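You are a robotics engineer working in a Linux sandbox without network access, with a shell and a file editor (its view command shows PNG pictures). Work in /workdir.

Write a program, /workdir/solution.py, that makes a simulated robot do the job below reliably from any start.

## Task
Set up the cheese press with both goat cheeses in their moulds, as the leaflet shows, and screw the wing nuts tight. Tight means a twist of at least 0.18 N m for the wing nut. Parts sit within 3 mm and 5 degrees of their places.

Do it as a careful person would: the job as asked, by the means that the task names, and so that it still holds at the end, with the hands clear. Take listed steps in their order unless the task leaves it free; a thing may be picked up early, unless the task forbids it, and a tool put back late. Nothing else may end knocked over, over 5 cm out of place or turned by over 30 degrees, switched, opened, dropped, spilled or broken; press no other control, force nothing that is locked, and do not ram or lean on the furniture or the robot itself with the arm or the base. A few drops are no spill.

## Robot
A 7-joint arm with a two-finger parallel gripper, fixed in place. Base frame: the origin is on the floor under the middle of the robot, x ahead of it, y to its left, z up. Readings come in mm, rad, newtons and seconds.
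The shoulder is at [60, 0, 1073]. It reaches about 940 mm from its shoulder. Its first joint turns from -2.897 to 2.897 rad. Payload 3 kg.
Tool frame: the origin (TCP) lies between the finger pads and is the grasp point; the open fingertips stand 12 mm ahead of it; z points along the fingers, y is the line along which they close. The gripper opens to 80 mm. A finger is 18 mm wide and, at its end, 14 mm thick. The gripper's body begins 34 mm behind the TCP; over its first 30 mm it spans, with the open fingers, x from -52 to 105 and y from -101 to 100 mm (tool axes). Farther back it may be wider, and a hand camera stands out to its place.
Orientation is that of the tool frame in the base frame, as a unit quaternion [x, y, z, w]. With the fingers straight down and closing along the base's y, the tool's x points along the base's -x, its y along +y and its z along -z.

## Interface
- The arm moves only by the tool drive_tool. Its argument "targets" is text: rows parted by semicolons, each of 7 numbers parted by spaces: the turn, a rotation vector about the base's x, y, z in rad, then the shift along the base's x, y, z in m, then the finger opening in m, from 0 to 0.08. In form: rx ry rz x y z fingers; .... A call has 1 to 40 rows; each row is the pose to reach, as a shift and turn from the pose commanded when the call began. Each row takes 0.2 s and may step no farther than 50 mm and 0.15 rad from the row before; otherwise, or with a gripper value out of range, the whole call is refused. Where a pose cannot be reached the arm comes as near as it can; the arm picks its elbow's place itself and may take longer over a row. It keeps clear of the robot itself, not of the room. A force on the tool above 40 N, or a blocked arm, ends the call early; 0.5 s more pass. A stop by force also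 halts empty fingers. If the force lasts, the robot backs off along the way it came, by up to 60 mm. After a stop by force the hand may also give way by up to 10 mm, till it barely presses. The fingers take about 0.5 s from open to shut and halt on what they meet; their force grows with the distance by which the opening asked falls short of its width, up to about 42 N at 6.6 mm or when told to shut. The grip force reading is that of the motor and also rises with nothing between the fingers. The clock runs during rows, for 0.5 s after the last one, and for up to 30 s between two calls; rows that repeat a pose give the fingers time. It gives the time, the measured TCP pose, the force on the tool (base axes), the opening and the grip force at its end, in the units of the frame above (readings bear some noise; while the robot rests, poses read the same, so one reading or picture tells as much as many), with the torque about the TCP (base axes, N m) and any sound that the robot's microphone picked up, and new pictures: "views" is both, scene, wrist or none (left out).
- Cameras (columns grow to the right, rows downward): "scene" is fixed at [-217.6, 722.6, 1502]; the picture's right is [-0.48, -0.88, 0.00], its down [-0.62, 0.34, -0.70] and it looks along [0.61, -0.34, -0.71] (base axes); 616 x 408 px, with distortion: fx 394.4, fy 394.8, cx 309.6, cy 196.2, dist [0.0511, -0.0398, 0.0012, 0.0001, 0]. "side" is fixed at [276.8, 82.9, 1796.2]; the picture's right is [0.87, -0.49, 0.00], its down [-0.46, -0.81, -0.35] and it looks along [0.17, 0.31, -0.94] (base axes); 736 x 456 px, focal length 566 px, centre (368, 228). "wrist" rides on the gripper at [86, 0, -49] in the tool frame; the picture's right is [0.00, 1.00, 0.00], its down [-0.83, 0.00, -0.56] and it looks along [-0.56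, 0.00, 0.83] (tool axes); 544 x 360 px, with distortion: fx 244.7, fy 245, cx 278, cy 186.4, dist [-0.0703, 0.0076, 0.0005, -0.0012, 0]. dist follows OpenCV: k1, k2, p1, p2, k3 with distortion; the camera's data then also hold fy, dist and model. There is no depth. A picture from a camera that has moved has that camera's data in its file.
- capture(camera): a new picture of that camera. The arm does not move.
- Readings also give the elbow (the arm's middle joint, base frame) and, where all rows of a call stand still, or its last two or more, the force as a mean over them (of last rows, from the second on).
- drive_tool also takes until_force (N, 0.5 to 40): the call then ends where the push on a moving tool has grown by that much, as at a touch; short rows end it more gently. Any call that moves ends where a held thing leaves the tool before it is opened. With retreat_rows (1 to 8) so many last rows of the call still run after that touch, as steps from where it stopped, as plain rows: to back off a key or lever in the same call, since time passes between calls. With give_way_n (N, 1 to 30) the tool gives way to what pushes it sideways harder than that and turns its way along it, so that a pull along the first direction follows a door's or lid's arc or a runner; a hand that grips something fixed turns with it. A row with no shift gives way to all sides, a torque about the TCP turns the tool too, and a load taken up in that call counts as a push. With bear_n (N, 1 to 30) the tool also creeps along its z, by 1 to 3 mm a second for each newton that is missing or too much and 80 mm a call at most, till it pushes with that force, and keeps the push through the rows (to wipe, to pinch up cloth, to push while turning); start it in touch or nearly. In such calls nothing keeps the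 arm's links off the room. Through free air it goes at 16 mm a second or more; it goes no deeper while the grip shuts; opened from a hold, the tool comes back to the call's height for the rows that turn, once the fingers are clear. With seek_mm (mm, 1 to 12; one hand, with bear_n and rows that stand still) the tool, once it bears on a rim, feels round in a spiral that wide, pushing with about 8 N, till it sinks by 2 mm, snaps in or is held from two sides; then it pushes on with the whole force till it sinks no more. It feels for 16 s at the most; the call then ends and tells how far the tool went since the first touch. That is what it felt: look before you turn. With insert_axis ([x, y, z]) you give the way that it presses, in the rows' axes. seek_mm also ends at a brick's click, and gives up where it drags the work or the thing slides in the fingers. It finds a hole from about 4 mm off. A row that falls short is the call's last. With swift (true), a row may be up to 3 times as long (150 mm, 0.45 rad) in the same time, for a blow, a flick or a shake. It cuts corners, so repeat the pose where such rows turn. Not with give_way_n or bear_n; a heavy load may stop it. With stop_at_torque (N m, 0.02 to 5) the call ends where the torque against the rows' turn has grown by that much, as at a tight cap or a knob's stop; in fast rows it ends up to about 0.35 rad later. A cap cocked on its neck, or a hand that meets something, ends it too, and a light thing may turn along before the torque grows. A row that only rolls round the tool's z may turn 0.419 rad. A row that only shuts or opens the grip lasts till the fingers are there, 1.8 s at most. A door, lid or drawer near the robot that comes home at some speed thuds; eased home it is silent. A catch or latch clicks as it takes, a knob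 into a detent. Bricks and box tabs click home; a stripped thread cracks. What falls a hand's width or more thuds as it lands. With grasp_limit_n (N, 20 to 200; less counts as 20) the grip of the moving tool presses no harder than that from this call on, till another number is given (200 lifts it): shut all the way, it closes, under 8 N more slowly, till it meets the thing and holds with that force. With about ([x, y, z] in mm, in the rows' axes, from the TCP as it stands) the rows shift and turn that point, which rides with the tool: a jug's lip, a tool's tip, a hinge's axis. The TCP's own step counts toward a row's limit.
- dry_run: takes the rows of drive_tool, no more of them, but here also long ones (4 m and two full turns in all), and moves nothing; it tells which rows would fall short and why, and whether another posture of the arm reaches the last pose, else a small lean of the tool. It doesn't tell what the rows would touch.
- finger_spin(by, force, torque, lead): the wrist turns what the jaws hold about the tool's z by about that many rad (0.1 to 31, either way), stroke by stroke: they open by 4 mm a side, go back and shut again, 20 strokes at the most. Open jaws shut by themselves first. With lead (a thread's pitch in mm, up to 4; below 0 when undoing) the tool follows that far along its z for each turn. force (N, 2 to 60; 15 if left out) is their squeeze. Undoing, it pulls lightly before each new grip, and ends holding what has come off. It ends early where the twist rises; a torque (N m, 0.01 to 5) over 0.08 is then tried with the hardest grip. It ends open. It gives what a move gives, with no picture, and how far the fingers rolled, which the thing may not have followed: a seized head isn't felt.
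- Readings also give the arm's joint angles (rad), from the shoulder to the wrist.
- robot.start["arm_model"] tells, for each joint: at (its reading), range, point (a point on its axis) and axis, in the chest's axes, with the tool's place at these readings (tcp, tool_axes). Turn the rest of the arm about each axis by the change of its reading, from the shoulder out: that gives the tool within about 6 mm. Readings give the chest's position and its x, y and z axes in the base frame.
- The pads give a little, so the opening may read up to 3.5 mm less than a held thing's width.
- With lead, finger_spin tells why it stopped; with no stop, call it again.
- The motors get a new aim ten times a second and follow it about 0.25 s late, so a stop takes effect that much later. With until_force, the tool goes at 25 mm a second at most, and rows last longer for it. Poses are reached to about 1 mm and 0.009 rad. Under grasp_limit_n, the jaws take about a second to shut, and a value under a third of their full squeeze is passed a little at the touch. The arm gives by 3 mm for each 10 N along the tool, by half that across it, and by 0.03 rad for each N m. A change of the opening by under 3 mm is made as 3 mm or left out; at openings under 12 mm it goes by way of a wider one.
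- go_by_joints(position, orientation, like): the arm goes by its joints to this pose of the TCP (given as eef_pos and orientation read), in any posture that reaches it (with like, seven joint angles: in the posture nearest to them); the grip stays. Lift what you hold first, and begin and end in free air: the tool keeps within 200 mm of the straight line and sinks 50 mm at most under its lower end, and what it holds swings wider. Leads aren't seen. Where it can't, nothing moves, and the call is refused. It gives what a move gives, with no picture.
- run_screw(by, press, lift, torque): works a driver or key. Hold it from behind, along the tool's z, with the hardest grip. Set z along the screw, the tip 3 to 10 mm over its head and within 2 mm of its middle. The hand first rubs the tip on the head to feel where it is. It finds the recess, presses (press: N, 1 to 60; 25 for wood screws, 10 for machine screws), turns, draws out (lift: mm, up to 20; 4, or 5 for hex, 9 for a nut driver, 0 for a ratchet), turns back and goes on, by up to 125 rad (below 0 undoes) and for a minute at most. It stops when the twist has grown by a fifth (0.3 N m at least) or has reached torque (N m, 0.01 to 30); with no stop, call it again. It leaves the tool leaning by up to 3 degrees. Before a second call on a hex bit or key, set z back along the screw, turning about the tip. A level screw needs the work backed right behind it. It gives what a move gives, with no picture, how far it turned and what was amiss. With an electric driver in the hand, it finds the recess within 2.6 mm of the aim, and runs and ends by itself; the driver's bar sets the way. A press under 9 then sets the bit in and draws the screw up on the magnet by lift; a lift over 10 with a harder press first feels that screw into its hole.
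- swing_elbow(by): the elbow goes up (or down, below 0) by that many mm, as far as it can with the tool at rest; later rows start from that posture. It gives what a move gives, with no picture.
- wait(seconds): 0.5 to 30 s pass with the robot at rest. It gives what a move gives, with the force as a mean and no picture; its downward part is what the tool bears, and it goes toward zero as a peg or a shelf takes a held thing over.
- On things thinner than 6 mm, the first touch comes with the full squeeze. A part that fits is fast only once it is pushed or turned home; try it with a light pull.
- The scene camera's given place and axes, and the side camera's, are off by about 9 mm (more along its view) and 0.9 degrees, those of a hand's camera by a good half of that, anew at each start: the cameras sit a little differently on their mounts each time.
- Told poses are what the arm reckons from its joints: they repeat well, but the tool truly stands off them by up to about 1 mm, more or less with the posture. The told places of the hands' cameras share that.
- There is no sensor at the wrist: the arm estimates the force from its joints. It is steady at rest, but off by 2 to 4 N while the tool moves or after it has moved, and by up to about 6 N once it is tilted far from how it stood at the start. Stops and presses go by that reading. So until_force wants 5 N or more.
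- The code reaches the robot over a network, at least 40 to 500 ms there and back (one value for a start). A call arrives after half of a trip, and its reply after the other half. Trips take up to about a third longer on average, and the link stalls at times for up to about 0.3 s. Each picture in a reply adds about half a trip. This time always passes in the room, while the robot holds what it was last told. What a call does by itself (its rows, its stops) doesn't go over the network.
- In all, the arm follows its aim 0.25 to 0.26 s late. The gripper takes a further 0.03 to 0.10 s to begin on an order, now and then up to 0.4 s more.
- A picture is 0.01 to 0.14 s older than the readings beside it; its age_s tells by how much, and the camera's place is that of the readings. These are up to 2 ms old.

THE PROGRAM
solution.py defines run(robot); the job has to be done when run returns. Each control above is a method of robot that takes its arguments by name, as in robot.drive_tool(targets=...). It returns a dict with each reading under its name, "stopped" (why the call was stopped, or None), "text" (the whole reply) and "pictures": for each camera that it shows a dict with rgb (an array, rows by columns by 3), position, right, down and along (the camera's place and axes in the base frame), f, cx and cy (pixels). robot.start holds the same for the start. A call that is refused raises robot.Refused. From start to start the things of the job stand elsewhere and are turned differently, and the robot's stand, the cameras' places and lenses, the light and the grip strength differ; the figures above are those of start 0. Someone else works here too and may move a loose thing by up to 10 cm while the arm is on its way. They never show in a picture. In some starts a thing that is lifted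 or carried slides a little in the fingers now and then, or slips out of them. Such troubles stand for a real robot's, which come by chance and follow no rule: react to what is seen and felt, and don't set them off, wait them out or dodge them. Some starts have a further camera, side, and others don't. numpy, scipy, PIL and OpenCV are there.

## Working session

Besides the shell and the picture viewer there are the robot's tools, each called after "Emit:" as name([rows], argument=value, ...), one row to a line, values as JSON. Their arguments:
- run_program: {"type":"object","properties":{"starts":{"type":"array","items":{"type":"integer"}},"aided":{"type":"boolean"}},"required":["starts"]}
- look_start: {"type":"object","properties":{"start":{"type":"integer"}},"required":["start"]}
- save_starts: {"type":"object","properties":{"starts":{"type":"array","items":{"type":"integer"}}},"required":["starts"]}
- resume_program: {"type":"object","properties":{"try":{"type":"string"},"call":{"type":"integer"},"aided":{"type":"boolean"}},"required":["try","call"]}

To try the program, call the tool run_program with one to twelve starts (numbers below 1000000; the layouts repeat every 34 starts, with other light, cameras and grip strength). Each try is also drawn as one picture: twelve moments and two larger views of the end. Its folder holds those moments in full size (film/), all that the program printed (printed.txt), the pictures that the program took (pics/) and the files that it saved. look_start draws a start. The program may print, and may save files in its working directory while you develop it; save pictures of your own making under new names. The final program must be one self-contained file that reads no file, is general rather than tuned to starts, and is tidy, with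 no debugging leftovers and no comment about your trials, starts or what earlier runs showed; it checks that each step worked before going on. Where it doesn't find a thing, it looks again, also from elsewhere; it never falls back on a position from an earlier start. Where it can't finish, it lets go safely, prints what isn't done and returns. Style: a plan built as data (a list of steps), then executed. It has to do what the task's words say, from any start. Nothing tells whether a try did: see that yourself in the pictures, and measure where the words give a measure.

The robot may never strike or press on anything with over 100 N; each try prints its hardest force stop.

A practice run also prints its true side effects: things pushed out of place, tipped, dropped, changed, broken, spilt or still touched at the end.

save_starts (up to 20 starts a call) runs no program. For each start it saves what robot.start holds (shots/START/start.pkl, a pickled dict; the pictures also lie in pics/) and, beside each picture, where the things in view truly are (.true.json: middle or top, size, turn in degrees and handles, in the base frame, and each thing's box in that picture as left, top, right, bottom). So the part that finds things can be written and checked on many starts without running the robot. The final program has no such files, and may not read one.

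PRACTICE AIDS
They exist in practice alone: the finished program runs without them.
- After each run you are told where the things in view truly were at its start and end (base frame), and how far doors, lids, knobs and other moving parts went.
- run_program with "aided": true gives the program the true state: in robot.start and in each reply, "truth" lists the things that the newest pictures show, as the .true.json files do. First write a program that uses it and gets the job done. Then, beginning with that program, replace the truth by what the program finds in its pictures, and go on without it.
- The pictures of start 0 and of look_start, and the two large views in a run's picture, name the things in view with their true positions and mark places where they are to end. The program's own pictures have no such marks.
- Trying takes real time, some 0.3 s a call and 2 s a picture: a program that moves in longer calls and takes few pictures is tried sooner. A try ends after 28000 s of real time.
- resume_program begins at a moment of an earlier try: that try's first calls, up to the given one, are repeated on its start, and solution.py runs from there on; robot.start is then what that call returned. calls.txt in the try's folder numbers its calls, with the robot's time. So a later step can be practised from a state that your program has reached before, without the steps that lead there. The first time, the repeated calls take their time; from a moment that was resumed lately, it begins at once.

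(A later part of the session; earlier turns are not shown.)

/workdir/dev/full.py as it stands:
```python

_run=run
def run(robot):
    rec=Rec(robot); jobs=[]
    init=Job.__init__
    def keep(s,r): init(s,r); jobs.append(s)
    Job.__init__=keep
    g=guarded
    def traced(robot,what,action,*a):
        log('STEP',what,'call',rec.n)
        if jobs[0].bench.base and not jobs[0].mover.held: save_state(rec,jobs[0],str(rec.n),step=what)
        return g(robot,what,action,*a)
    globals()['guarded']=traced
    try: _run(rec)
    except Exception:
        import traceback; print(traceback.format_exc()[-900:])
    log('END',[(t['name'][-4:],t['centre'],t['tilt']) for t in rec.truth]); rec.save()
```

```bash
cd /workdir && wc -l src/*.py && cat build.sh mkfull.sh cover.sh
```

```text
  156 src/a_geom.py
  218 src/b_view.py
   63 src/c_shapes.py
  188 src/d_find.py
  157 src/e_arm.py
  140 src/f_room.py
  198 src/g_bench.py
   85 src/h_grips.py
  235 src/i_moves.py
   88 src/j_screw.py
  134 src/k_job.py
   43 src/z_run.py
 1705 total
#!/bin/bash
cd /workdir; cat src/[a-y]_*.py ${1:-src/z_run.py} > solution.py
#!/bin/bash
cd /workdir; cat src/z_run.py dev/trace.py dev/full.py > tmp/main.py; ./build.sh tmp/main.py; (cd tmp; python3 -c "import sys; sys.path.insert(0,'..'); import solution"); date -u
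#!/bin/bash
cd /workdir; export OMP_NUM_THREADS=1 OPENBLAS_NUM_THREADS=1; (python3 dev/cover.py 4 6 11 13 18 19 20 > tmp/c1.txt 2>&1 & python3 dev/cover.py 26 29 31 33 7 8 9 > tmp/c2.txt 2>&1; wait); cat tmp/c1.txt tmp/c2.txt
```

```bash
cd /workdir && cat src/a_geom.py src/b_view.py src/c_shapes.py
```

```text
from collections import Counter
from itertools import chain, product

import numpy as np
import cv2
from scipy import ndimage
from scipy.spatial import ConvexHull
from scipy.spatial.transform import Rotation

X, Y, Z = np.eye(3)


# ---------------------------------------------------------------- poses

def unit(v):
    return v / np.maximum(np.linalg.norm(v, axis=-1, keepdims=True), 1e-9)


def turn(axis, degrees):
    return cv2.Rodrigues(unit(np.asarray(axis, float)) * np.radians(degrees))[0]


def angle(a, b):
    return np.degrees(np.arccos(np.clip(unit(a) @ unit(b), -1, 1)))


def heading(v):
    return np.degrees(np.arctan2(v[1], v[0]))


def shortest_turn(a, b):
    return turn(np.cross(a, b), angle(a, b))


class Pose:
    """A rigid placement: axes R (as columns) and origin p in mm."""

    def __init__(self, R=np.eye(3), p=(0, 0, 0)):
        self.R, self.p = np.array(R, float), np.array(p, float)

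    def __matmul__(self, other):
        return Pose(self.R @ other.R, self(other.p))

    def __call__(self, points):
        return np.asarray(points, float) @ self.R.T + self.p

    def inv(self):
        return Pose(self.R.T, -self.R.T @ self.p)

    def shifted(self, by):
        return Pose(self.R, self.p + by)

    def nudged(self, step):
        """Turned about its origin by step[:3] and shifted by step[3:], in the outer axes."""
        return Pose(Rotation.from_rotvec(step[:3]).as_matrix() @ self.R, self.p + step[3:])

    def step_to(self, other):
        return np.r_[Rotation.from_matrix(other.R @ self.R.T).as_rotvec(), other.p - self.p]

    def tilt(self):
        return angle(self.R[:, 2], Z)


# ---------------------------------------------------------------- solids

class Convex:
    """The convex hull of some points, as face planes and edges."""

    def __init__(self, points):
        self.corners = np.asarray(points, float)
        hull = ConvexHull(self.corners)
        self.planes = np.unique(hull.equations.round(5), axis=0)
        self.triangles, self.normals = self.corners[hull.simplices], hull.equations[:, :3]
        self.edges = [(*self.corners[np.delete(hull.simplices[i], k)], self.normals[i], self.normals[j])
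                      for i, near in enumerate(hull.neighbors) for k, j in enumerate(near)
                      if i < j and self.normals[i] @ self.normals[j] < 0.9999]

    def span(self, points, eye, grow):
        """Where the rays from the points (0) to the eye (1) enter and leave the hull."""
        start = points @ self.planes[:, :3].T + (self.planes[:, 3] - grow)
        rate = self.planes[:, :3] @ eye + (self.planes[:, 3] - grow) - start
        at = -start / np.where(np.abs(rate) < 1e-9, 1e-9, rate)
        return np.where(rate < 0, at, 0).max(1).clip(0), np.where(rate >= 0, at, 1).min(1).clip(None, 1)

    def distance(self, points):
        return (points @ self.planes[:, :3].T + self.planes[:, 3]).max(-1)


def lathe(profile, at=(0, 0), sides=36):
    a = np.arange(sides) * 2 * np.pi / sides
    even = 2 / (1 + np.cos(np.pi / sides))
    return Convex([(at[0] + r * even * c, at[1] + r * even * s, z)
                   for r, z in profile for c, s in zip(np.cos(a), np.sin(a))])


def cylinder(radius, z0, z1, at=(0, 0), sides=36):
    return lathe([(radius, z0), (radius, z1)], at, sides)


def box(xs, ys, zs):
    return Convex([(x, y, z) for x in xs for y in ys for z in zs])


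def slab(length, width, z0, z1, corner=0.0):
    arc = np.radians([0, 30, 60, 90])
    return Convex([(sx * (length / 2 - corner + corner * np.cos(a)), sy * (width / 2 - corner + corner * np.sin(a)), z)
                   for sx in (-1, 1) for sy in (-1, 1) for a in arc for z in (z0, z1)])


class Shape:
    """A union of solids, each a convex body followed by the hollows cut from it."""

    def __init__(self, solids, spacing):
        self.solids = solids
        rows = []
        for owner, solid in enumerate(solids):
            for piece in solid:
                for a, b, n1, n2 in piece.edges:
                    count = max(1, round(np.linalg.norm(b - a) / spacing))
                    rows += [np.r_[a + (b - a) * (i + 0.5) / count, (b - a) / count, n1, n2, piece is not solid[0], owner]
                             for i in range(count)]
        rows = np.array(rows)
        self.points, self.tangents, self.n1, self.n2 = np.split(rows[:, :12], 4, axis=1)
        self.inner, self.owner = rows[:, 12] > 0, rows[:, 13]
        self.sharp = (self.n1 * self.n2).sum(1) < 0.5
        self.corners = np.vstack([solid[0].corners for solid in solids])
        self.centre = (self.corners.min(0) + self.corners.max(0)) / 2
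        self.radius = np.linalg.norm(self.corners - self.centre, axis=1).max()
        cloud = np.random.default_rng(0).uniform(self.corners.min(0), self.corners.max(0), (3000, 3))
        self.core = cloud[self.distance(cloud) < -1][:80]
        self.skin = self.points[~self.inner]

    def distance(self, points, hollow=False):
        """About how far the points lie outside the shape, taken as solid or with its hollows."""
        return np.min([np.max([body.distance(points)] + [-h.distance(points) for h in hollows if hollow], axis=0)
                       for body, *hollows in self.solids], axis=0)

    def hides(self, points, eye, slack=0.25):
        hidden = np.zeros(len(points), bool)
        for body, *hollows in self.solids:
            enter, leave = body.span(points, eye, -slack)
            hit = leave > enter
            for hollow in hollows:
                h_enter, h_leave = hollow.span(points, eye, slack)
                hit &= (h_enter > enter) | (h_leave < leave)
            hidden |= hit
        return hidden

    def contour(self, eye):
        """The indices of the edge points that show from the eye, and which of them lie on an outline."""
        sight = eye - self.points
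        front1, front2 = (sight * self.n1).sum(1) > 0, (sight * self.n2).sum(1) > 0
        outline = (front1 != front2) & ~self.inner
        index = np.flatnonzero(outline | (self.sharp & (front1 | self.inner)))
        index = index[~self.hides(self.points[index], eye)]
        return index, outline[index]


# ---------------------------------------------------------------- pictures

NOMINAL_MOUNT = Pose(np.c_[Y, unit(np.array([-0.8269, 0, -0.5623])), unit(np.array([-0.5623, 0, 0.8269]))],
                     (86.0, 0.0, -48.8))
TINT_AXES = np.array([[1, 0, -1], [0.56, -1, 0.44], [0, 1, 0]], np.float32)   # warmth, lack of green, lightness


class Thing:
    """A shape at a pose; quality tells how well the pictures last bore it out, and is 0 once it has gone astray."""

    def __init__(self, kind, pose):
        self.kind, self.shape, self.pose = kind, KINDS[kind].shape, pose
        self.quality = 0.0

    def centre(self):
        return self.pose(self.shape.centre)

    def sure(self):
        return self.quality > 0.5

    def clashes(self, others):
        """Whether it would take up the room of one of the others. Boards are too thin to tell."""
        return any((other.shape.distance((other.pose.inv() @ self.pose)(self.shape.core)) < -2).mean() > 0.15
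                   for other in others if ("board" in other.kind) == ("board" in self.kind))


class Mount:
    """How the hand camera truly sits, relative to where the robot tells it to be."""

    def __init__(self):
        self.error = Pose()


class View:
    """One picture with its camera."""

    def __init__(self, picture, mount, opening):
        axes = Rotation.from_matrix(np.c_[picture["right"], picture["down"], picture["along"]]).as_matrix()
        self.told, self.mount = Pose(axes, picture["position"]), mount
        self.fingers = [Thing("finger", self.tool() @ Pose(turn(Z, a)) @ Pose(p=Y * opening / 2)) for a in (0, 180)]
        self.focal = np.array([picture["f"], picture.get("fy", picture["f"])])
        self.middle = np.array([picture["cx"], picture["cy"]])
        self.dist = np.array(picture.get("dist", np.zeros(5)), float)
        self.rgb = np.asarray(picture["rgb"], np.float32)
        self.size = np.array(self.rgb.shape[1::-1])
        mix = np.array([[0.3, 0.5, 0.2], [1.0, -1.0, 0.0], [0.4, 0.4, -0.8]], np.float32)
        self.shades = cv2.GaussianBlur(self.rgb @ mix.T, (0, 0), 0.6)
        self.shades /= cv2.GaussianBlur(self.shades[..., 0], (0, 0), 6)[..., None] * 0.7 + 35
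        self.tint = np.log(cv2.GaussianBlur(self.rgb, (0, 0), 0.6) + 10) @ TINT_AXES.T
        self.slopes = [cv2.Scharr(self.shades, cv2.CV_32F, *d, scale=1 / 32) for d in ((1, 0), (0, 1))]

    def pose(self):
        return self.told @ self.mount.error

    def tool(self):
        return self.told @ NOMINAL_MOUNT.inv()

    def project(self, points):
        """Pixels of points in the base frame; those outside the lens's field go far off the picture."""
        q = self.pose().inv()(points)
        a, b = np.moveaxis(q[..., :2] / np.maximum(q[..., 2:], 1e-3), -1, 0)
        k1, k2, p1, p2, k3 = self.dist
        r = a * a + b * b
        near = np.minimum(r, 3.0)
        gain = 1 + near * (k1 + near * (k2 + near * k3))
        uv = np.stack([a * gain + 2 * p1 * a * b + p2 * (r + 2 * a * a),
                       b * gain + 2 * p2 * a * b + p1 * (r + 2 * b * b)], -1) * self.focal + self.middle
        return np.where(r[..., None] < 3.0, uv, -1e4)

    def rays(self, pixels):
        camera = np.array([[self.focal[0], 0, self.middle[0]], [0, self.focal[1], self.middle[1]], [0, 0, 1]])
        flat = cv2.undistortPoints(np.reshape(pixels, (-1, 1, 2)).astype(float), camera, self.dist)[:, 0]
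        return unit(np.c_[flat, np.ones(len(flat))]) @ self.pose().R.T

    def on_level(self, pixels, z):
        rays, eye = self.rays(pixels), self.pose().p
        return eye + rays * ((z - eye[2]) / np.minimum(rays[:, 2:], -1e-3))

    def inside(self, uv, margin=3):
        return ((uv >= margin) & (uv <= self.size - 1 - margin)).all(-1)

    def unobstructed(self, points, others=()):
        """Which points lie in the picture, behind neither the fingers nor the other things."""
        return self.inside(self.project(points)) & unhidden(points, self.pose().p, self.fingers + list(others))

    def cover(self, things):
        """A picture that is 1 where the fingers or the things are."""
        mask = np.zeros(self.rgb.shape[:2], np.uint8)
        for thing in self.fingers + things:
            uv = self.project(thing.pose(thing.shape.points))
            for solid in range(len(thing.shape.solids)):
                spots = uv[(thing.shape.owner == solid) & (uv[:, 0] > -1e3)]
                if len(spots):
                    cv2.fillConvexPoly(mask, cv2.convexHull(spots.round().astype(np.int32)), 1)
        return cv2.dilate(mask, np.ones((3, 3), np.uint8))

    def edge_strength(self, uv, normals):
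        """How steeply the picture changes along the normals, less its change across them."""
        gx, gy = (sample(slope, uv) for slope in self.slopes)
        nx, ny = normals[..., :1], normals[..., 1:]
        across, along = ((gx * nx + gy * ny) ** 2).sum(-1), ((gx * ny - gy * nx) ** 2).sum(-1)
        return np.sqrt(np.maximum(across - along, 0))


def unhidden(points, eye, things):
    """Which points show from the eye past the things."""
    free = np.ones(len(points), bool)
    sight = unit(eye - points)
    for thing in things:
        offset = thing.centre() - points
        near = free & (np.linalg.norm(offset - sight * (offset * sight).sum(1, keepdims=True).clip(0), axis=1)
                       < thing.shape.radius + 2)
        if near.any():
            local = thing.pose.inv()
            free[near] = ~thing.shape.hides(local(points[near]), local(eye), -1.5 if thing.kind == "finger" else 0.3)
    return free


def sample(image, uv):
    uv = np.asarray(uv, np.float32)
    flat = np.zeros((-(-(uv.size // 2) // 1024) * 1024 or 1024, 2), np.float32)
    flat[:uv.size // 2] = uv.reshape(-1, 2)
    values = cv2.remap(image, flat.reshape(-1, 1024, 2), None, cv2.INTER_LINEAR, borderMode=cv2.BORDER_REPLICATE)
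    return values.reshape((-1,) + image.shape[2:])[:uv.size // 2].reshape(uv.shape[:-1] + image.shape[2:])


# ---------------------------------------------------------------- fitting shapes to edges

class Contour:
    """The edges of a thing that show in a view."""

    def __init__(self, thing, view, others):
        shape, pose, eye = thing.shape, thing.pose, view.pose().p
        index, outline = shape.contour(pose.inv()(eye))
        keep = view.unobstructed(pose(shape.points[index]), [o for o in others if o is not thing])
        self.thing, self.view, self.points = thing, view, pose(shape.points[index[keep]])
        self.uv = view.project(self.points)
        tangents = view.project(self.points + shape.tangents[index[keep]] @ pose.R.T) - self.uv
        self.weights = np.linalg.norm(tangents, axis=1).clip(0, 8) * np.where(outline[keep], 1.0, 0.5)
        self.normals = unit(tangents[:, ::-1] * (1, -1))
        self.scale = view.focal[0] / max(np.linalg.norm(thing.centre() - eye), 90)

    def pixels(self, mm):
        return np.clip(mm * self.scale, 1.5, 16)

    def match(self, reach):
        """For each point, the offset to the likeliest edge within reach (pixels), and that edge's clarity."""
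        pitch = 0.5 if reach < 5 else 1.0
        offsets = np.arange(-np.ceil(reach / pitch) - 1, np.ceil(reach / pitch) + 1.5) * pitch
        normals = self.normals[:, None]
        strength = self.view.edge_strength(self.uv[:, None] + offsets[:, None] * normals, normals)
        left, mid, right = strength[:, :-2], strength[:, 1:-1], strength[:, 2:]
        clarity = mid ** 2 / (mid ** 2 + 0.035 ** 2) * ((mid >= left) & (mid > right))
        best = (clarity * mid ** 0.3 * np.exp(-(offsets[1:-1] / reach) ** 2)).argmax(1)[:, None]
        left, mid, right, clarity = (np.take_along_axis(a, best, 1)[:, 0] for a in (left, mid, right, clarity))
        between = (right - left) / np.maximum(2 * (2 * mid - left - right), 1e-9)
        return offsets[1:-1][best[:, 0]] + between.clip(-0.5, 0.5) * pitch, clarity

    def rates(self):
        """Pixels along the normals per step of the thing's pose, and per step of the camera's mount."""
        camera = self.view.pose()
        q = camera.inv()(self.points)
        push = np.c_[self.normals, -(self.normals * q[:, :2]).sum(1) / q[:, 2]] * self.view.focal[0] / q[:, 2:]
        world = push @ camera.R.T
        return (np.c_[np.cross(self.points - self.thing.pose.p, world), world],
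                -np.c_[np.cross(q, push), push] @ np.kron(np.eye(2), self.view.mount.error.R.T))


def fit(things, views, others=(), reaches=(5, 3, 2, 1.4, 1, 1), hold=0.0, mount=None):
    """Move the things (and the mount, if given) till their edges lie on those in the views.

    reaches tells how far off, in mm, an edge is sought in each round; hold ties each pose to where it began."""
    size = 6 * len(things) + 6
    begun = [thing.pose for thing in things]
    levers = np.concatenate([[(0.6 * t.shape.radius) ** 2] * 3 + [1] * 3 for t in things] + [[1000] * 3 + [1] * 3])
    ties = levers * np.concatenate([hold + KINDS[t.kind].flat * np.array([1e3, 1e3, 0, 0, 0, 2e3]) for t in things]
                                   + [np.zeros(6)])
    for reach in reaches:
        rows, misses, weights, scales = [np.zeros((0, size))], [[]], [[]], [[]]
        for i, thing in enumerate(things):
            for contour in contours(thing, views, others):
                miss, clarity = contour.match(contour.pixels(reach))
                row = np.zeros((len(miss), size))
                row[:, 6 * i:6 * i + 6], by_mount = contour.rates()
                if mount:
                    row[:, -6:] = by_mount
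                rows.append(row)
                misses.append(miss)
                weights.append(clarity * contour.weights)
                scales.append(np.full(len(miss), 0.35 * contour.pixels(reach)))
        rows, misses, weights, scales = (np.concatenate(a) for a in (rows, misses, weights, scales))
        pull = ties * np.concatenate([t.pose.step_to(b) for t, b in zip(things, begun)] + [np.zeros(6)])
        step = np.zeros(size)
        for _ in range(4):
            w = weights / (1 + ((misses - rows @ step) / scales) ** 2)
            step = np.linalg.solve(rows.T @ (rows * w[:, None]) + np.diag(ties + levers), rows.T @ (w * misses) + pull)
        for i, thing in enumerate(things):
            thing.pose = thing.pose.nudged(step[6 * i:6 * i + 6])
        if mount:
            mount.error = mount.error.nudged(step[-6:])


def contours(thing, views, others):
    return [c for c in (Contour(thing, view, others) for view in views) if len(c.points)]


def support(thing, views, others=()):
    """The share of the thing's visible edges that the views show, and the length of these edges in mm."""
    found = total = length = 0.0
    for contour in contours(thing, views, others):
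        reach = contour.pixels(1.1)
        miss, clarity = contour.match(reach)
        found += (contour.weights * np.sqrt(clarity) * np.exp(-(miss / (0.87 * reach)) ** 2)).sum()
        total += contour.weights.sum()
        length += contour.weights.sum() / contour.scale
    return found / max(total, 1.0), length


# ---------------------------------------------------------------- the kit, in mm

TABLE_Z, LOOSE_HEIGHT, LEAFLET_H = 740.0, 70.0, 266.0
BOARD_H, BASE_H, ROD_X, ROD_TOP = 8.0, 14.5, 102.0, 124.0
FLOOR_H, SEAT_X = 2.7, 42.0
THREAD_PITCH, NUT_ROLL = 1.25, 17.8
MOULD_H, CHEESE_H, FOLLOWER_H, BAR_H = 55.0, 34.0, 40.0, 14.0
SIDES = (-1, 1)
WING = [(9, 2.5), (17.2, 5.3), (23, 15), (22, 23.2), (15.2, 24), (9, 14.5)]


def base_solids():
    plate = Convex(np.vstack([box((-120, 120), (-55, 55), (2.5, BASE_H - 2)).corners,
                              box((-118, 118), (-53, 53), (0.5, BASE_H)).corners]))
    rods = [lathe([(3.9, BASE_H), (3.9, ROD_TOP - 2), (2.6, ROD_TOP - 0.5)], (s * ROD_X, 0), 12) for s in SIDES]
    pegs = [lathe([(4, BASE_H), (4, BASE_H + 3.5), (1, BASE_H + 7.5)], (a * x, b * y), 8)
            for a in SIDES for b in SIDES for x, y in ((88, 22), (55, 44))]
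    return [[piece] for piece in [plate] + rods + pegs]


class Kind:
    """A kind of thing: its shape and how to look for it.

    levels: heights over the table at which it stands; sections: heights of its telling cross-sections;
    yaws: its headings; tumbles: the tilts at which it may lie when it is not upright."""

    def __init__(self, solids, spacing, levels=(0, BOARD_H), sections=(), yaws=(0,), tumbles=()):
        self.shape = Shape(solids, spacing)
        self.levels, self.sections, self.yaws, self.tumbles = levels, sections, yaws, tumbles
        self.flat = len(levels) == 1


KINDS = {
    "finger": Kind([[box((-9, 9), (0, 14), (-8, 12))],
                    [Convex([(x, y, z) for x in (-10.5, 10.5)
                             for y, z in ((4, -8), (16, -8), (26, -30), (26, -42), (0, -42), (0, -30))])]], 5),
    "base": Kind(base_solids(), 4, (0,), (11,), range(0, 180, 5)),
    "leaflet": Kind([[Convex([(x, y, z) for x in (-210, 210)
                              for y, z in ((0, 1.5), (3, 0), (146, LEAFLET_H), (149, LEAFLET_H - 1.5))])]],
                    12, (0,), (3, 25, 60), range(-45, 46, 3)),
    "mould board": Kind([[box((-130, 130), (-125, 125), (0, BOARD_H))]]
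                        + [[box((s * 70 - 5, s * 70 + 5), (75, 115), (BOARD_H, 16))] for s in SIDES],
                        6, (0,), (7,), range(-44, 45, 4)),
    "curd board": Kind([[box((-95, 95), (-115, 115), (0, BOARD_H))]], 6, (0,), (7,), range(-44, 45, 4)),
    "pan": Kind([[slab(166, 78, 0, 18, 4), slab(162, 74, FLOOR_H, 18, 2)]]
                + [[cylinder(31.2, FLOOR_H, 10, (s * SEAT_X, 0)), lathe([(30.2, FLOOR_H), (30.9, 10)], (s * SEAT_X, 0))]
                   for s in SIDES], 4, sections=(17,), yaws=range(0, 180, 6)),
    "mould": Kind([[lathe([(26.5, 0), (28.1, 2), (28.1, MOULD_H)]), cylinder(25, 4.5, MOULD_H)]],
                  4, sections=(54,), tumbles=(90,)),
    "cheese": Kind([[lathe([(20, 0), (22.1, 0.9), (23, 3), (23, CHEESE_H - 3), (22.1, CHEESE_H - 0.9), (20, CHEESE_H)])]],
                   4, sections=(31,), tumbles=(90,)),
    "bar": Kind([[box((-118, 118), (-15, 15), (0, BAR_H))]
                 + [cylinder(4.75, 0, BAR_H, (s * ROD_X, 0), 16) for s in SIDES]],
                4, (0, BOARD_H, 16), (13,), range(0, 180, 4)),
    "follower": Kind([[lathe([(22.8, 0), (24.1, 1.8), (24.1, 9.3)])],
                      [lathe([(11, 9.3), (11, FOLLOWER_H - 1.5), (9.5, FOLLOWER_H)], sides=24)]],
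                     3, sections=(8, 38), tumbles=(112,)),
    "nut": Kind([[cylinder(9.4, 0, 13.2, sides=20), cylinder(4.4, 0, 13.2, sides=12)]]
                + [[Convex([(s * x, y, z) for x, z in WING for y in (-1.9, 1.9)])] for s in SIDES],
                2, tumbles=(0, 90, 125, 165)),
}
```

```bash
cd /workdir && cat src/d_find.py
```

```text
# ---------------------------------------------------------------- finding things

class Palette:
    """The colours of the materials, as mean and spread of the tint, taken relative to the green of the base."""
    TINTS = {
        "table": ((0.71, 0.213, 0.22), (0.07, 0.02, 0.2)),
        "base": ((0.02, 0.0, 0.0), (0.16, 0.07, 0.4)),
        "board": ((0.03, 0.223, 0.0), (0.06, 0.02, 0.25)),
        "leaflet": ((0.29, 0.227, 0.6), (0.06, 0.025, 0.22)),
        "pan": ((0.235, 0.243, 0.2), (0.055, 0.02, 0.35)),
        "mould": ((0.165, 0.235, 0.4), (0.055, 0.02, 0.4)),
        "cheese": ((0.39, 0.206, 0.68), (0.085, 0.022, 0.27)),
        "follower": ((0.78, 0.221, 0.4), (0.1, 0.02, 0.24)),
        "bar": ((0.87, 0.246, 0.05), (0.09, 0.022, 0.24)),
        "nut": ((1.25, 0.04, 0.0), (0.3, 0.09, 0.5)),
    }

    def __init__(self):
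        self.green, self.tints = np.array([-0.28, -0.245, 4.67]), dict(self.TINTS)

    def adapt(self, base, views):
        """Take the light's colour from the base, and the table's colour from the strip before it."""
        def tint(xs, ys, z):
            points = base.pose([(x, y, z) for x in np.linspace(*xs, 15) for y in np.linspace(*ys, 6)])
            return np.median(np.vstack([sample(v.tint, v.project(points[v.unobstructed(points)])) for v in views]), 0)
        self.green = tint((-80, 80), (-40, 40), BASE_H)
        self.tints["table"] = (tint((-250, 250), (-170, -100), 0) - self.green, self.TINTS["table"][1])

    def share(self, kind, tint):
        """How likely the tints are those of that kind of thing rather than of what it lies on."""
        def closeness(name):
            mean, spread = self.tints[name]
            return np.exp(-0.5 * np.square((tint - np.float32(self.green + mean)) / np.float32(spread)).sum(-1))
        material = kind.split()[-1]
        return closeness(material) / (sum(closeness(name) for name in {material, "table", "board"}) + 0.04)

    def match(self, thing, views, others):
        """The mean share of the thing's own colour over what the views show of it."""
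        points = thing.pose(thing.shape.core)
        others = [o for o in others if o is not thing]
        tints = [sample(v.tint, v.project(points[v.unobstructed(points, others)])) for v in views]
        shares = self.share(thing.kind, np.vstack(tints + [np.zeros((0, 3))]))
        return shares.mean() if len(shares) else 0.0


class Search:
    """Looks for one kind of thing within reach (along x and y) of a pose on the table.

    A wide search also looks on top of and among the other things, and for any attitude."""
    CELL = 3.0

    def __init__(self, kind, views, others, palette, middle, reach, wide=False):
        self.kind, self.views, self.others, self.palette, self.middle = kind, views, list(others), palette, middle
        self.grid = np.moveaxis(np.mgrid[-reach[0]:reach[0]:self.CELL, -reach[1]:reach[1]:self.CELL, :1], 0, -1)[:, :, 0]
        hiding = [o for o in others if (o.kind in (kind, "leaflet") if wide else "board" not in o.kind or "board" in kind)]
        frees = [1.0 - view.cover(hiding) for view in views]
        self.votes = [np.float32(np.dstack([palette.share(kind, v.tint) * free, free])) for v, free in zip(views, frees)]
        self.guesses = [self.anywhere] if wide else ([self.upright] * bool(KINDS[kind].sections)
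                                                     + [self.tumbled] * bool(KINDS[kind].tumbles))

    def overhead(self, z):
        """What the views agree on at that height: the share of the colour, and the edges' doubled direction."""
        total = np.zeros(self.grid.shape[:2] + (4,), np.float32)
        points = self.middle(self.grid + Z * z)
        for view, vote in zip(self.views, self.votes):
            uv = view.project(points)
            seen, shades = sample(vote, uv) * view.inside(uv)[..., None], sample(view.shades, uv)
            gx, gy = (cv2.Scharr(shades, cv2.CV_32F, *d, scale=1 / 32) for d in ((0, 1), (1, 0)))
            xx, yy, xy = (cv2.transform(a * b, np.ones((1, 3))) for a, b in ((gx, gx), (gy, gy), (gx, gy)))
            gain = seen[..., 1] / (xx + yy + 0.05 ** 2)
            total += np.dstack([seen, (xx - yy) * gain, 2 * xy * gain])
        return [total[..., i] / (total[..., 1] + 0.5) for i in (0, 2, 3)]

    def peaks(self, score, least):
        found = np.argwhere((score == cv2.dilate(score, np.ones((9, 9)))) & (score > max(least, 0.12 * score.max())))
        return sorted(map(tuple, found), key=lambda peak: -score[peak])[:6]

    def upright(self):
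        """Groups of poses to start from, around the places where the shape's cross-sections match."""
        kind = KINDS[self.kind]
        half = int(min(kind.shape.radius * 1.2 + 15, 230) / self.CELL)
        patch = np.moveaxis(np.mgrid[-half:half + 1, -half:half + 1, :1], 0, -1).reshape(-1, 3) * self.CELL
        scores = np.zeros((len(kind.levels), len(kind.yaws)) + self.grid.shape[:2], np.float32)
        for z in kind.sections:
            layers = [self.overhead(level + z) for level in kind.levels]
            section = np.float32(kind.shape.distance(patch + Z * z)).reshape(2 * half + 1, -1)
            for i, yaw in enumerate(kind.yaws):
                distance = cv2.warpAffine(section, cv2.getRotationMatrix2D((half, half), yaw, 1), section.shape,
                                          borderValue=99)
                nx, ny = np.gradient(distance.clip(None, 20), self.CELL)
                inside, ring = distance < self.CELL / 2, (distance > 4) & (distance < 14)
                band = np.exp(-0.5 * (distance / 2.5) ** 2)
                band /= (band * (nx * nx + ny * ny)).sum()
                kernels = inside / inside.sum() - 0.5 * ring / ring.sum(), band * (nx * nx - ny * ny), band * 2 * nx * ny
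                for j, layer in enumerate(layers):
                    colour, a, b = (cv2.filter2D(image, -1, kernel, borderType=cv2.BORDER_CONSTANT)
                                    for image, kernel in zip(layer, kernels))
                    scores[j, i] += colour.clip(0) * (a + b + 0.03).clip(0)
        for x, y in self.peaks(scores.max((0, 1)), 0.01):
            j, i = np.unravel_index(scores[..., x, y].argmax(), scores.shape[:2])
            poses = [self.middle @ Pose(turn(Z, kind.yaws[i]), self.grid[x, y] + Z * level) for level in kind.levels]
            yield leanings(self.kind, poses.pop(j)) + poses, max(5, kind.shape.radius / 22)

    def tumbled(self):
        """Groups of poses to start from, as the thing may lie on level ground, around the patches of its colour."""
        shape = KINDS[self.kind].shape
        height = BOARD_H / 2 + 0.4 * shape.radius
        patches = cv2.GaussianBlur(self.overhead(height)[0], (0, 0), 0.45 * shape.radius / self.CELL)
        for peak in self.peaks(patches, 0.12):
            yield attitudes(self.kind, self.middle(self.grid[peak] + Z * height), KINDS[self.kind].tumbles), 9

    def anywhere(self):
        """Groups of poses to start from, in all attitudes, around the clouds of the thing's colour in space."""
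        shape, heights = KINDS[self.kind].shape, np.arange(6.0, 140, 6)
        shares = ndimage.gaussian_filter(np.stack([self.overhead(z)[0] for z in heights], -1), (1, 1, 0.5))
        points = self.middle(self.grid[:, :, None] + Z * heights[:, None])
        lit = shares > max(0.2, 0.55 * shares.max())
        for other in self.others:
            lit[lit] = other.shape.distance(other.pose.inv()(points[lit]), True) > 2
        clouds = ndimage.label(lit)[0]
        for label, _ in Counter(clouds[lit]).most_common(4):
            cloud = points[clouds == label]
            centre = np.average(cloud, 0, shares[clouds == label] ** 3)
            if KINDS[self.kind].tumbles:
                yield attitudes(self.kind, centre, range(0, 181, 30), range(0, 180, 45 if self.kind == "nut" else 180)), 9
            else:
                along = np.linalg.svd(cloud - centre, full_matrices=False)[2][0]
                R = turn(Z, heading(along)) @ turn(Y, angle(along, Z) - 90)
                yield leanings(self.kind, Pose(R, centre - R @ shape.centre)), 12

    def find(self, count):
        """Up to so many things that the views bear out."""
        shape, found = KINDS[self.kind].shape, []
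        for poses, reach in chain(*(guess() for guess in self.guesses)):
            if all(np.linalg.norm(t.centre() - poses[0](shape.centre)) > 0.7 * shape.radius for t in found if t.sure()):
                thing = best_fit(self.kind, poses, self.views, self.others, self.palette, reach)
                if thing.quality > 0.3 and not thing.clashes(self.others):
                    found = likeliest(found + [thing], {self.kind: count})
            if len(found) == count and found[-1].sure():
                break
        return found


def likeliest(things, counts):
    """The best borne out of the things: none in another's room, and no more of a kind than counts allows."""
    kept = []
    for thing in sorted(things, key=lambda t: -t.quality):
        if sum(t.kind == thing.kind for t in kept) < counts[thing.kind] and not thing.clashes(kept):
            kept.append(thing)
    return kept


def leanings(kind, pose):
    """The pose, and others near it: slid along its length, or leaning as on a board's edge."""
    length, width, height = KINDS[kind].shape.corners.max(0)
    top = Pose(p=Z * height)
    slides = [Pose(p=X * k * length / 14) for k in (-3, -2, -1, 1, 2, 3) if length > 90]
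    leans = [top @ Pose(turn(X, 220 * i / width) @ turn(Y, 260 * j / length)) @ top.inv()
             for i in range(-2, 3) for j in range(-2, 3) if 0 < i * i + j * j < 8 and not KINDS[kind].flat]
    return [pose] + [pose @ change for change in slides + leans]


def attitudes(kind, centre, tilts, rolls=(0,)):
    """Poses of a thing with its middle there, at these tilts and rolls and all headings."""
    turns = [turn(Z, yaw) @ turn(X, tilt) @ turn(Z, roll) for tilt in tilts
             for yaw, roll in (product(range(0, 360, 30), rolls) if tilt % 180 else product(range(0, 180, 30), [0]))]
    return [Pose(R, centre - R @ KINDS[kind].shape.centre) for R in turns]


def best_views(thing, views, count=5):
    """The views that show most of the thing, from nearest."""
    points = thing.pose(thing.shape.core)
    worth = [v.unobstructed(points).mean() / np.linalg.norm(v.pose().p - thing.centre()) for v in views]
    return [views[i] for i in np.argsort(worth)[::-1][:count] if worth[i] > 0.25 * max(worth)]


def best_fit(kind, poses, views, others, palette, reach=5):
    """The thing, fitted from each of the poses, at the one whose edges and colour the views bear out best."""
    trials = [Thing(kind, pose) for pose in poses]
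    views = best_views(trials[0], views)
    for reaches, keep in (((reach, 0.75 * reach, 3.5), 6), ((3.5, 3, 2, 1.4, 1, 1), 1)):
        for thing in trials:
            fit([thing], views, others, reaches)
            thing.quality = support(thing, views, others)[0] * min(1, palette.match(thing, views, others) / 0.5) ** 0.5
        trials = sorted(trials, key=lambda thing: -thing.quality)[:keep]
    return trials[0]
```

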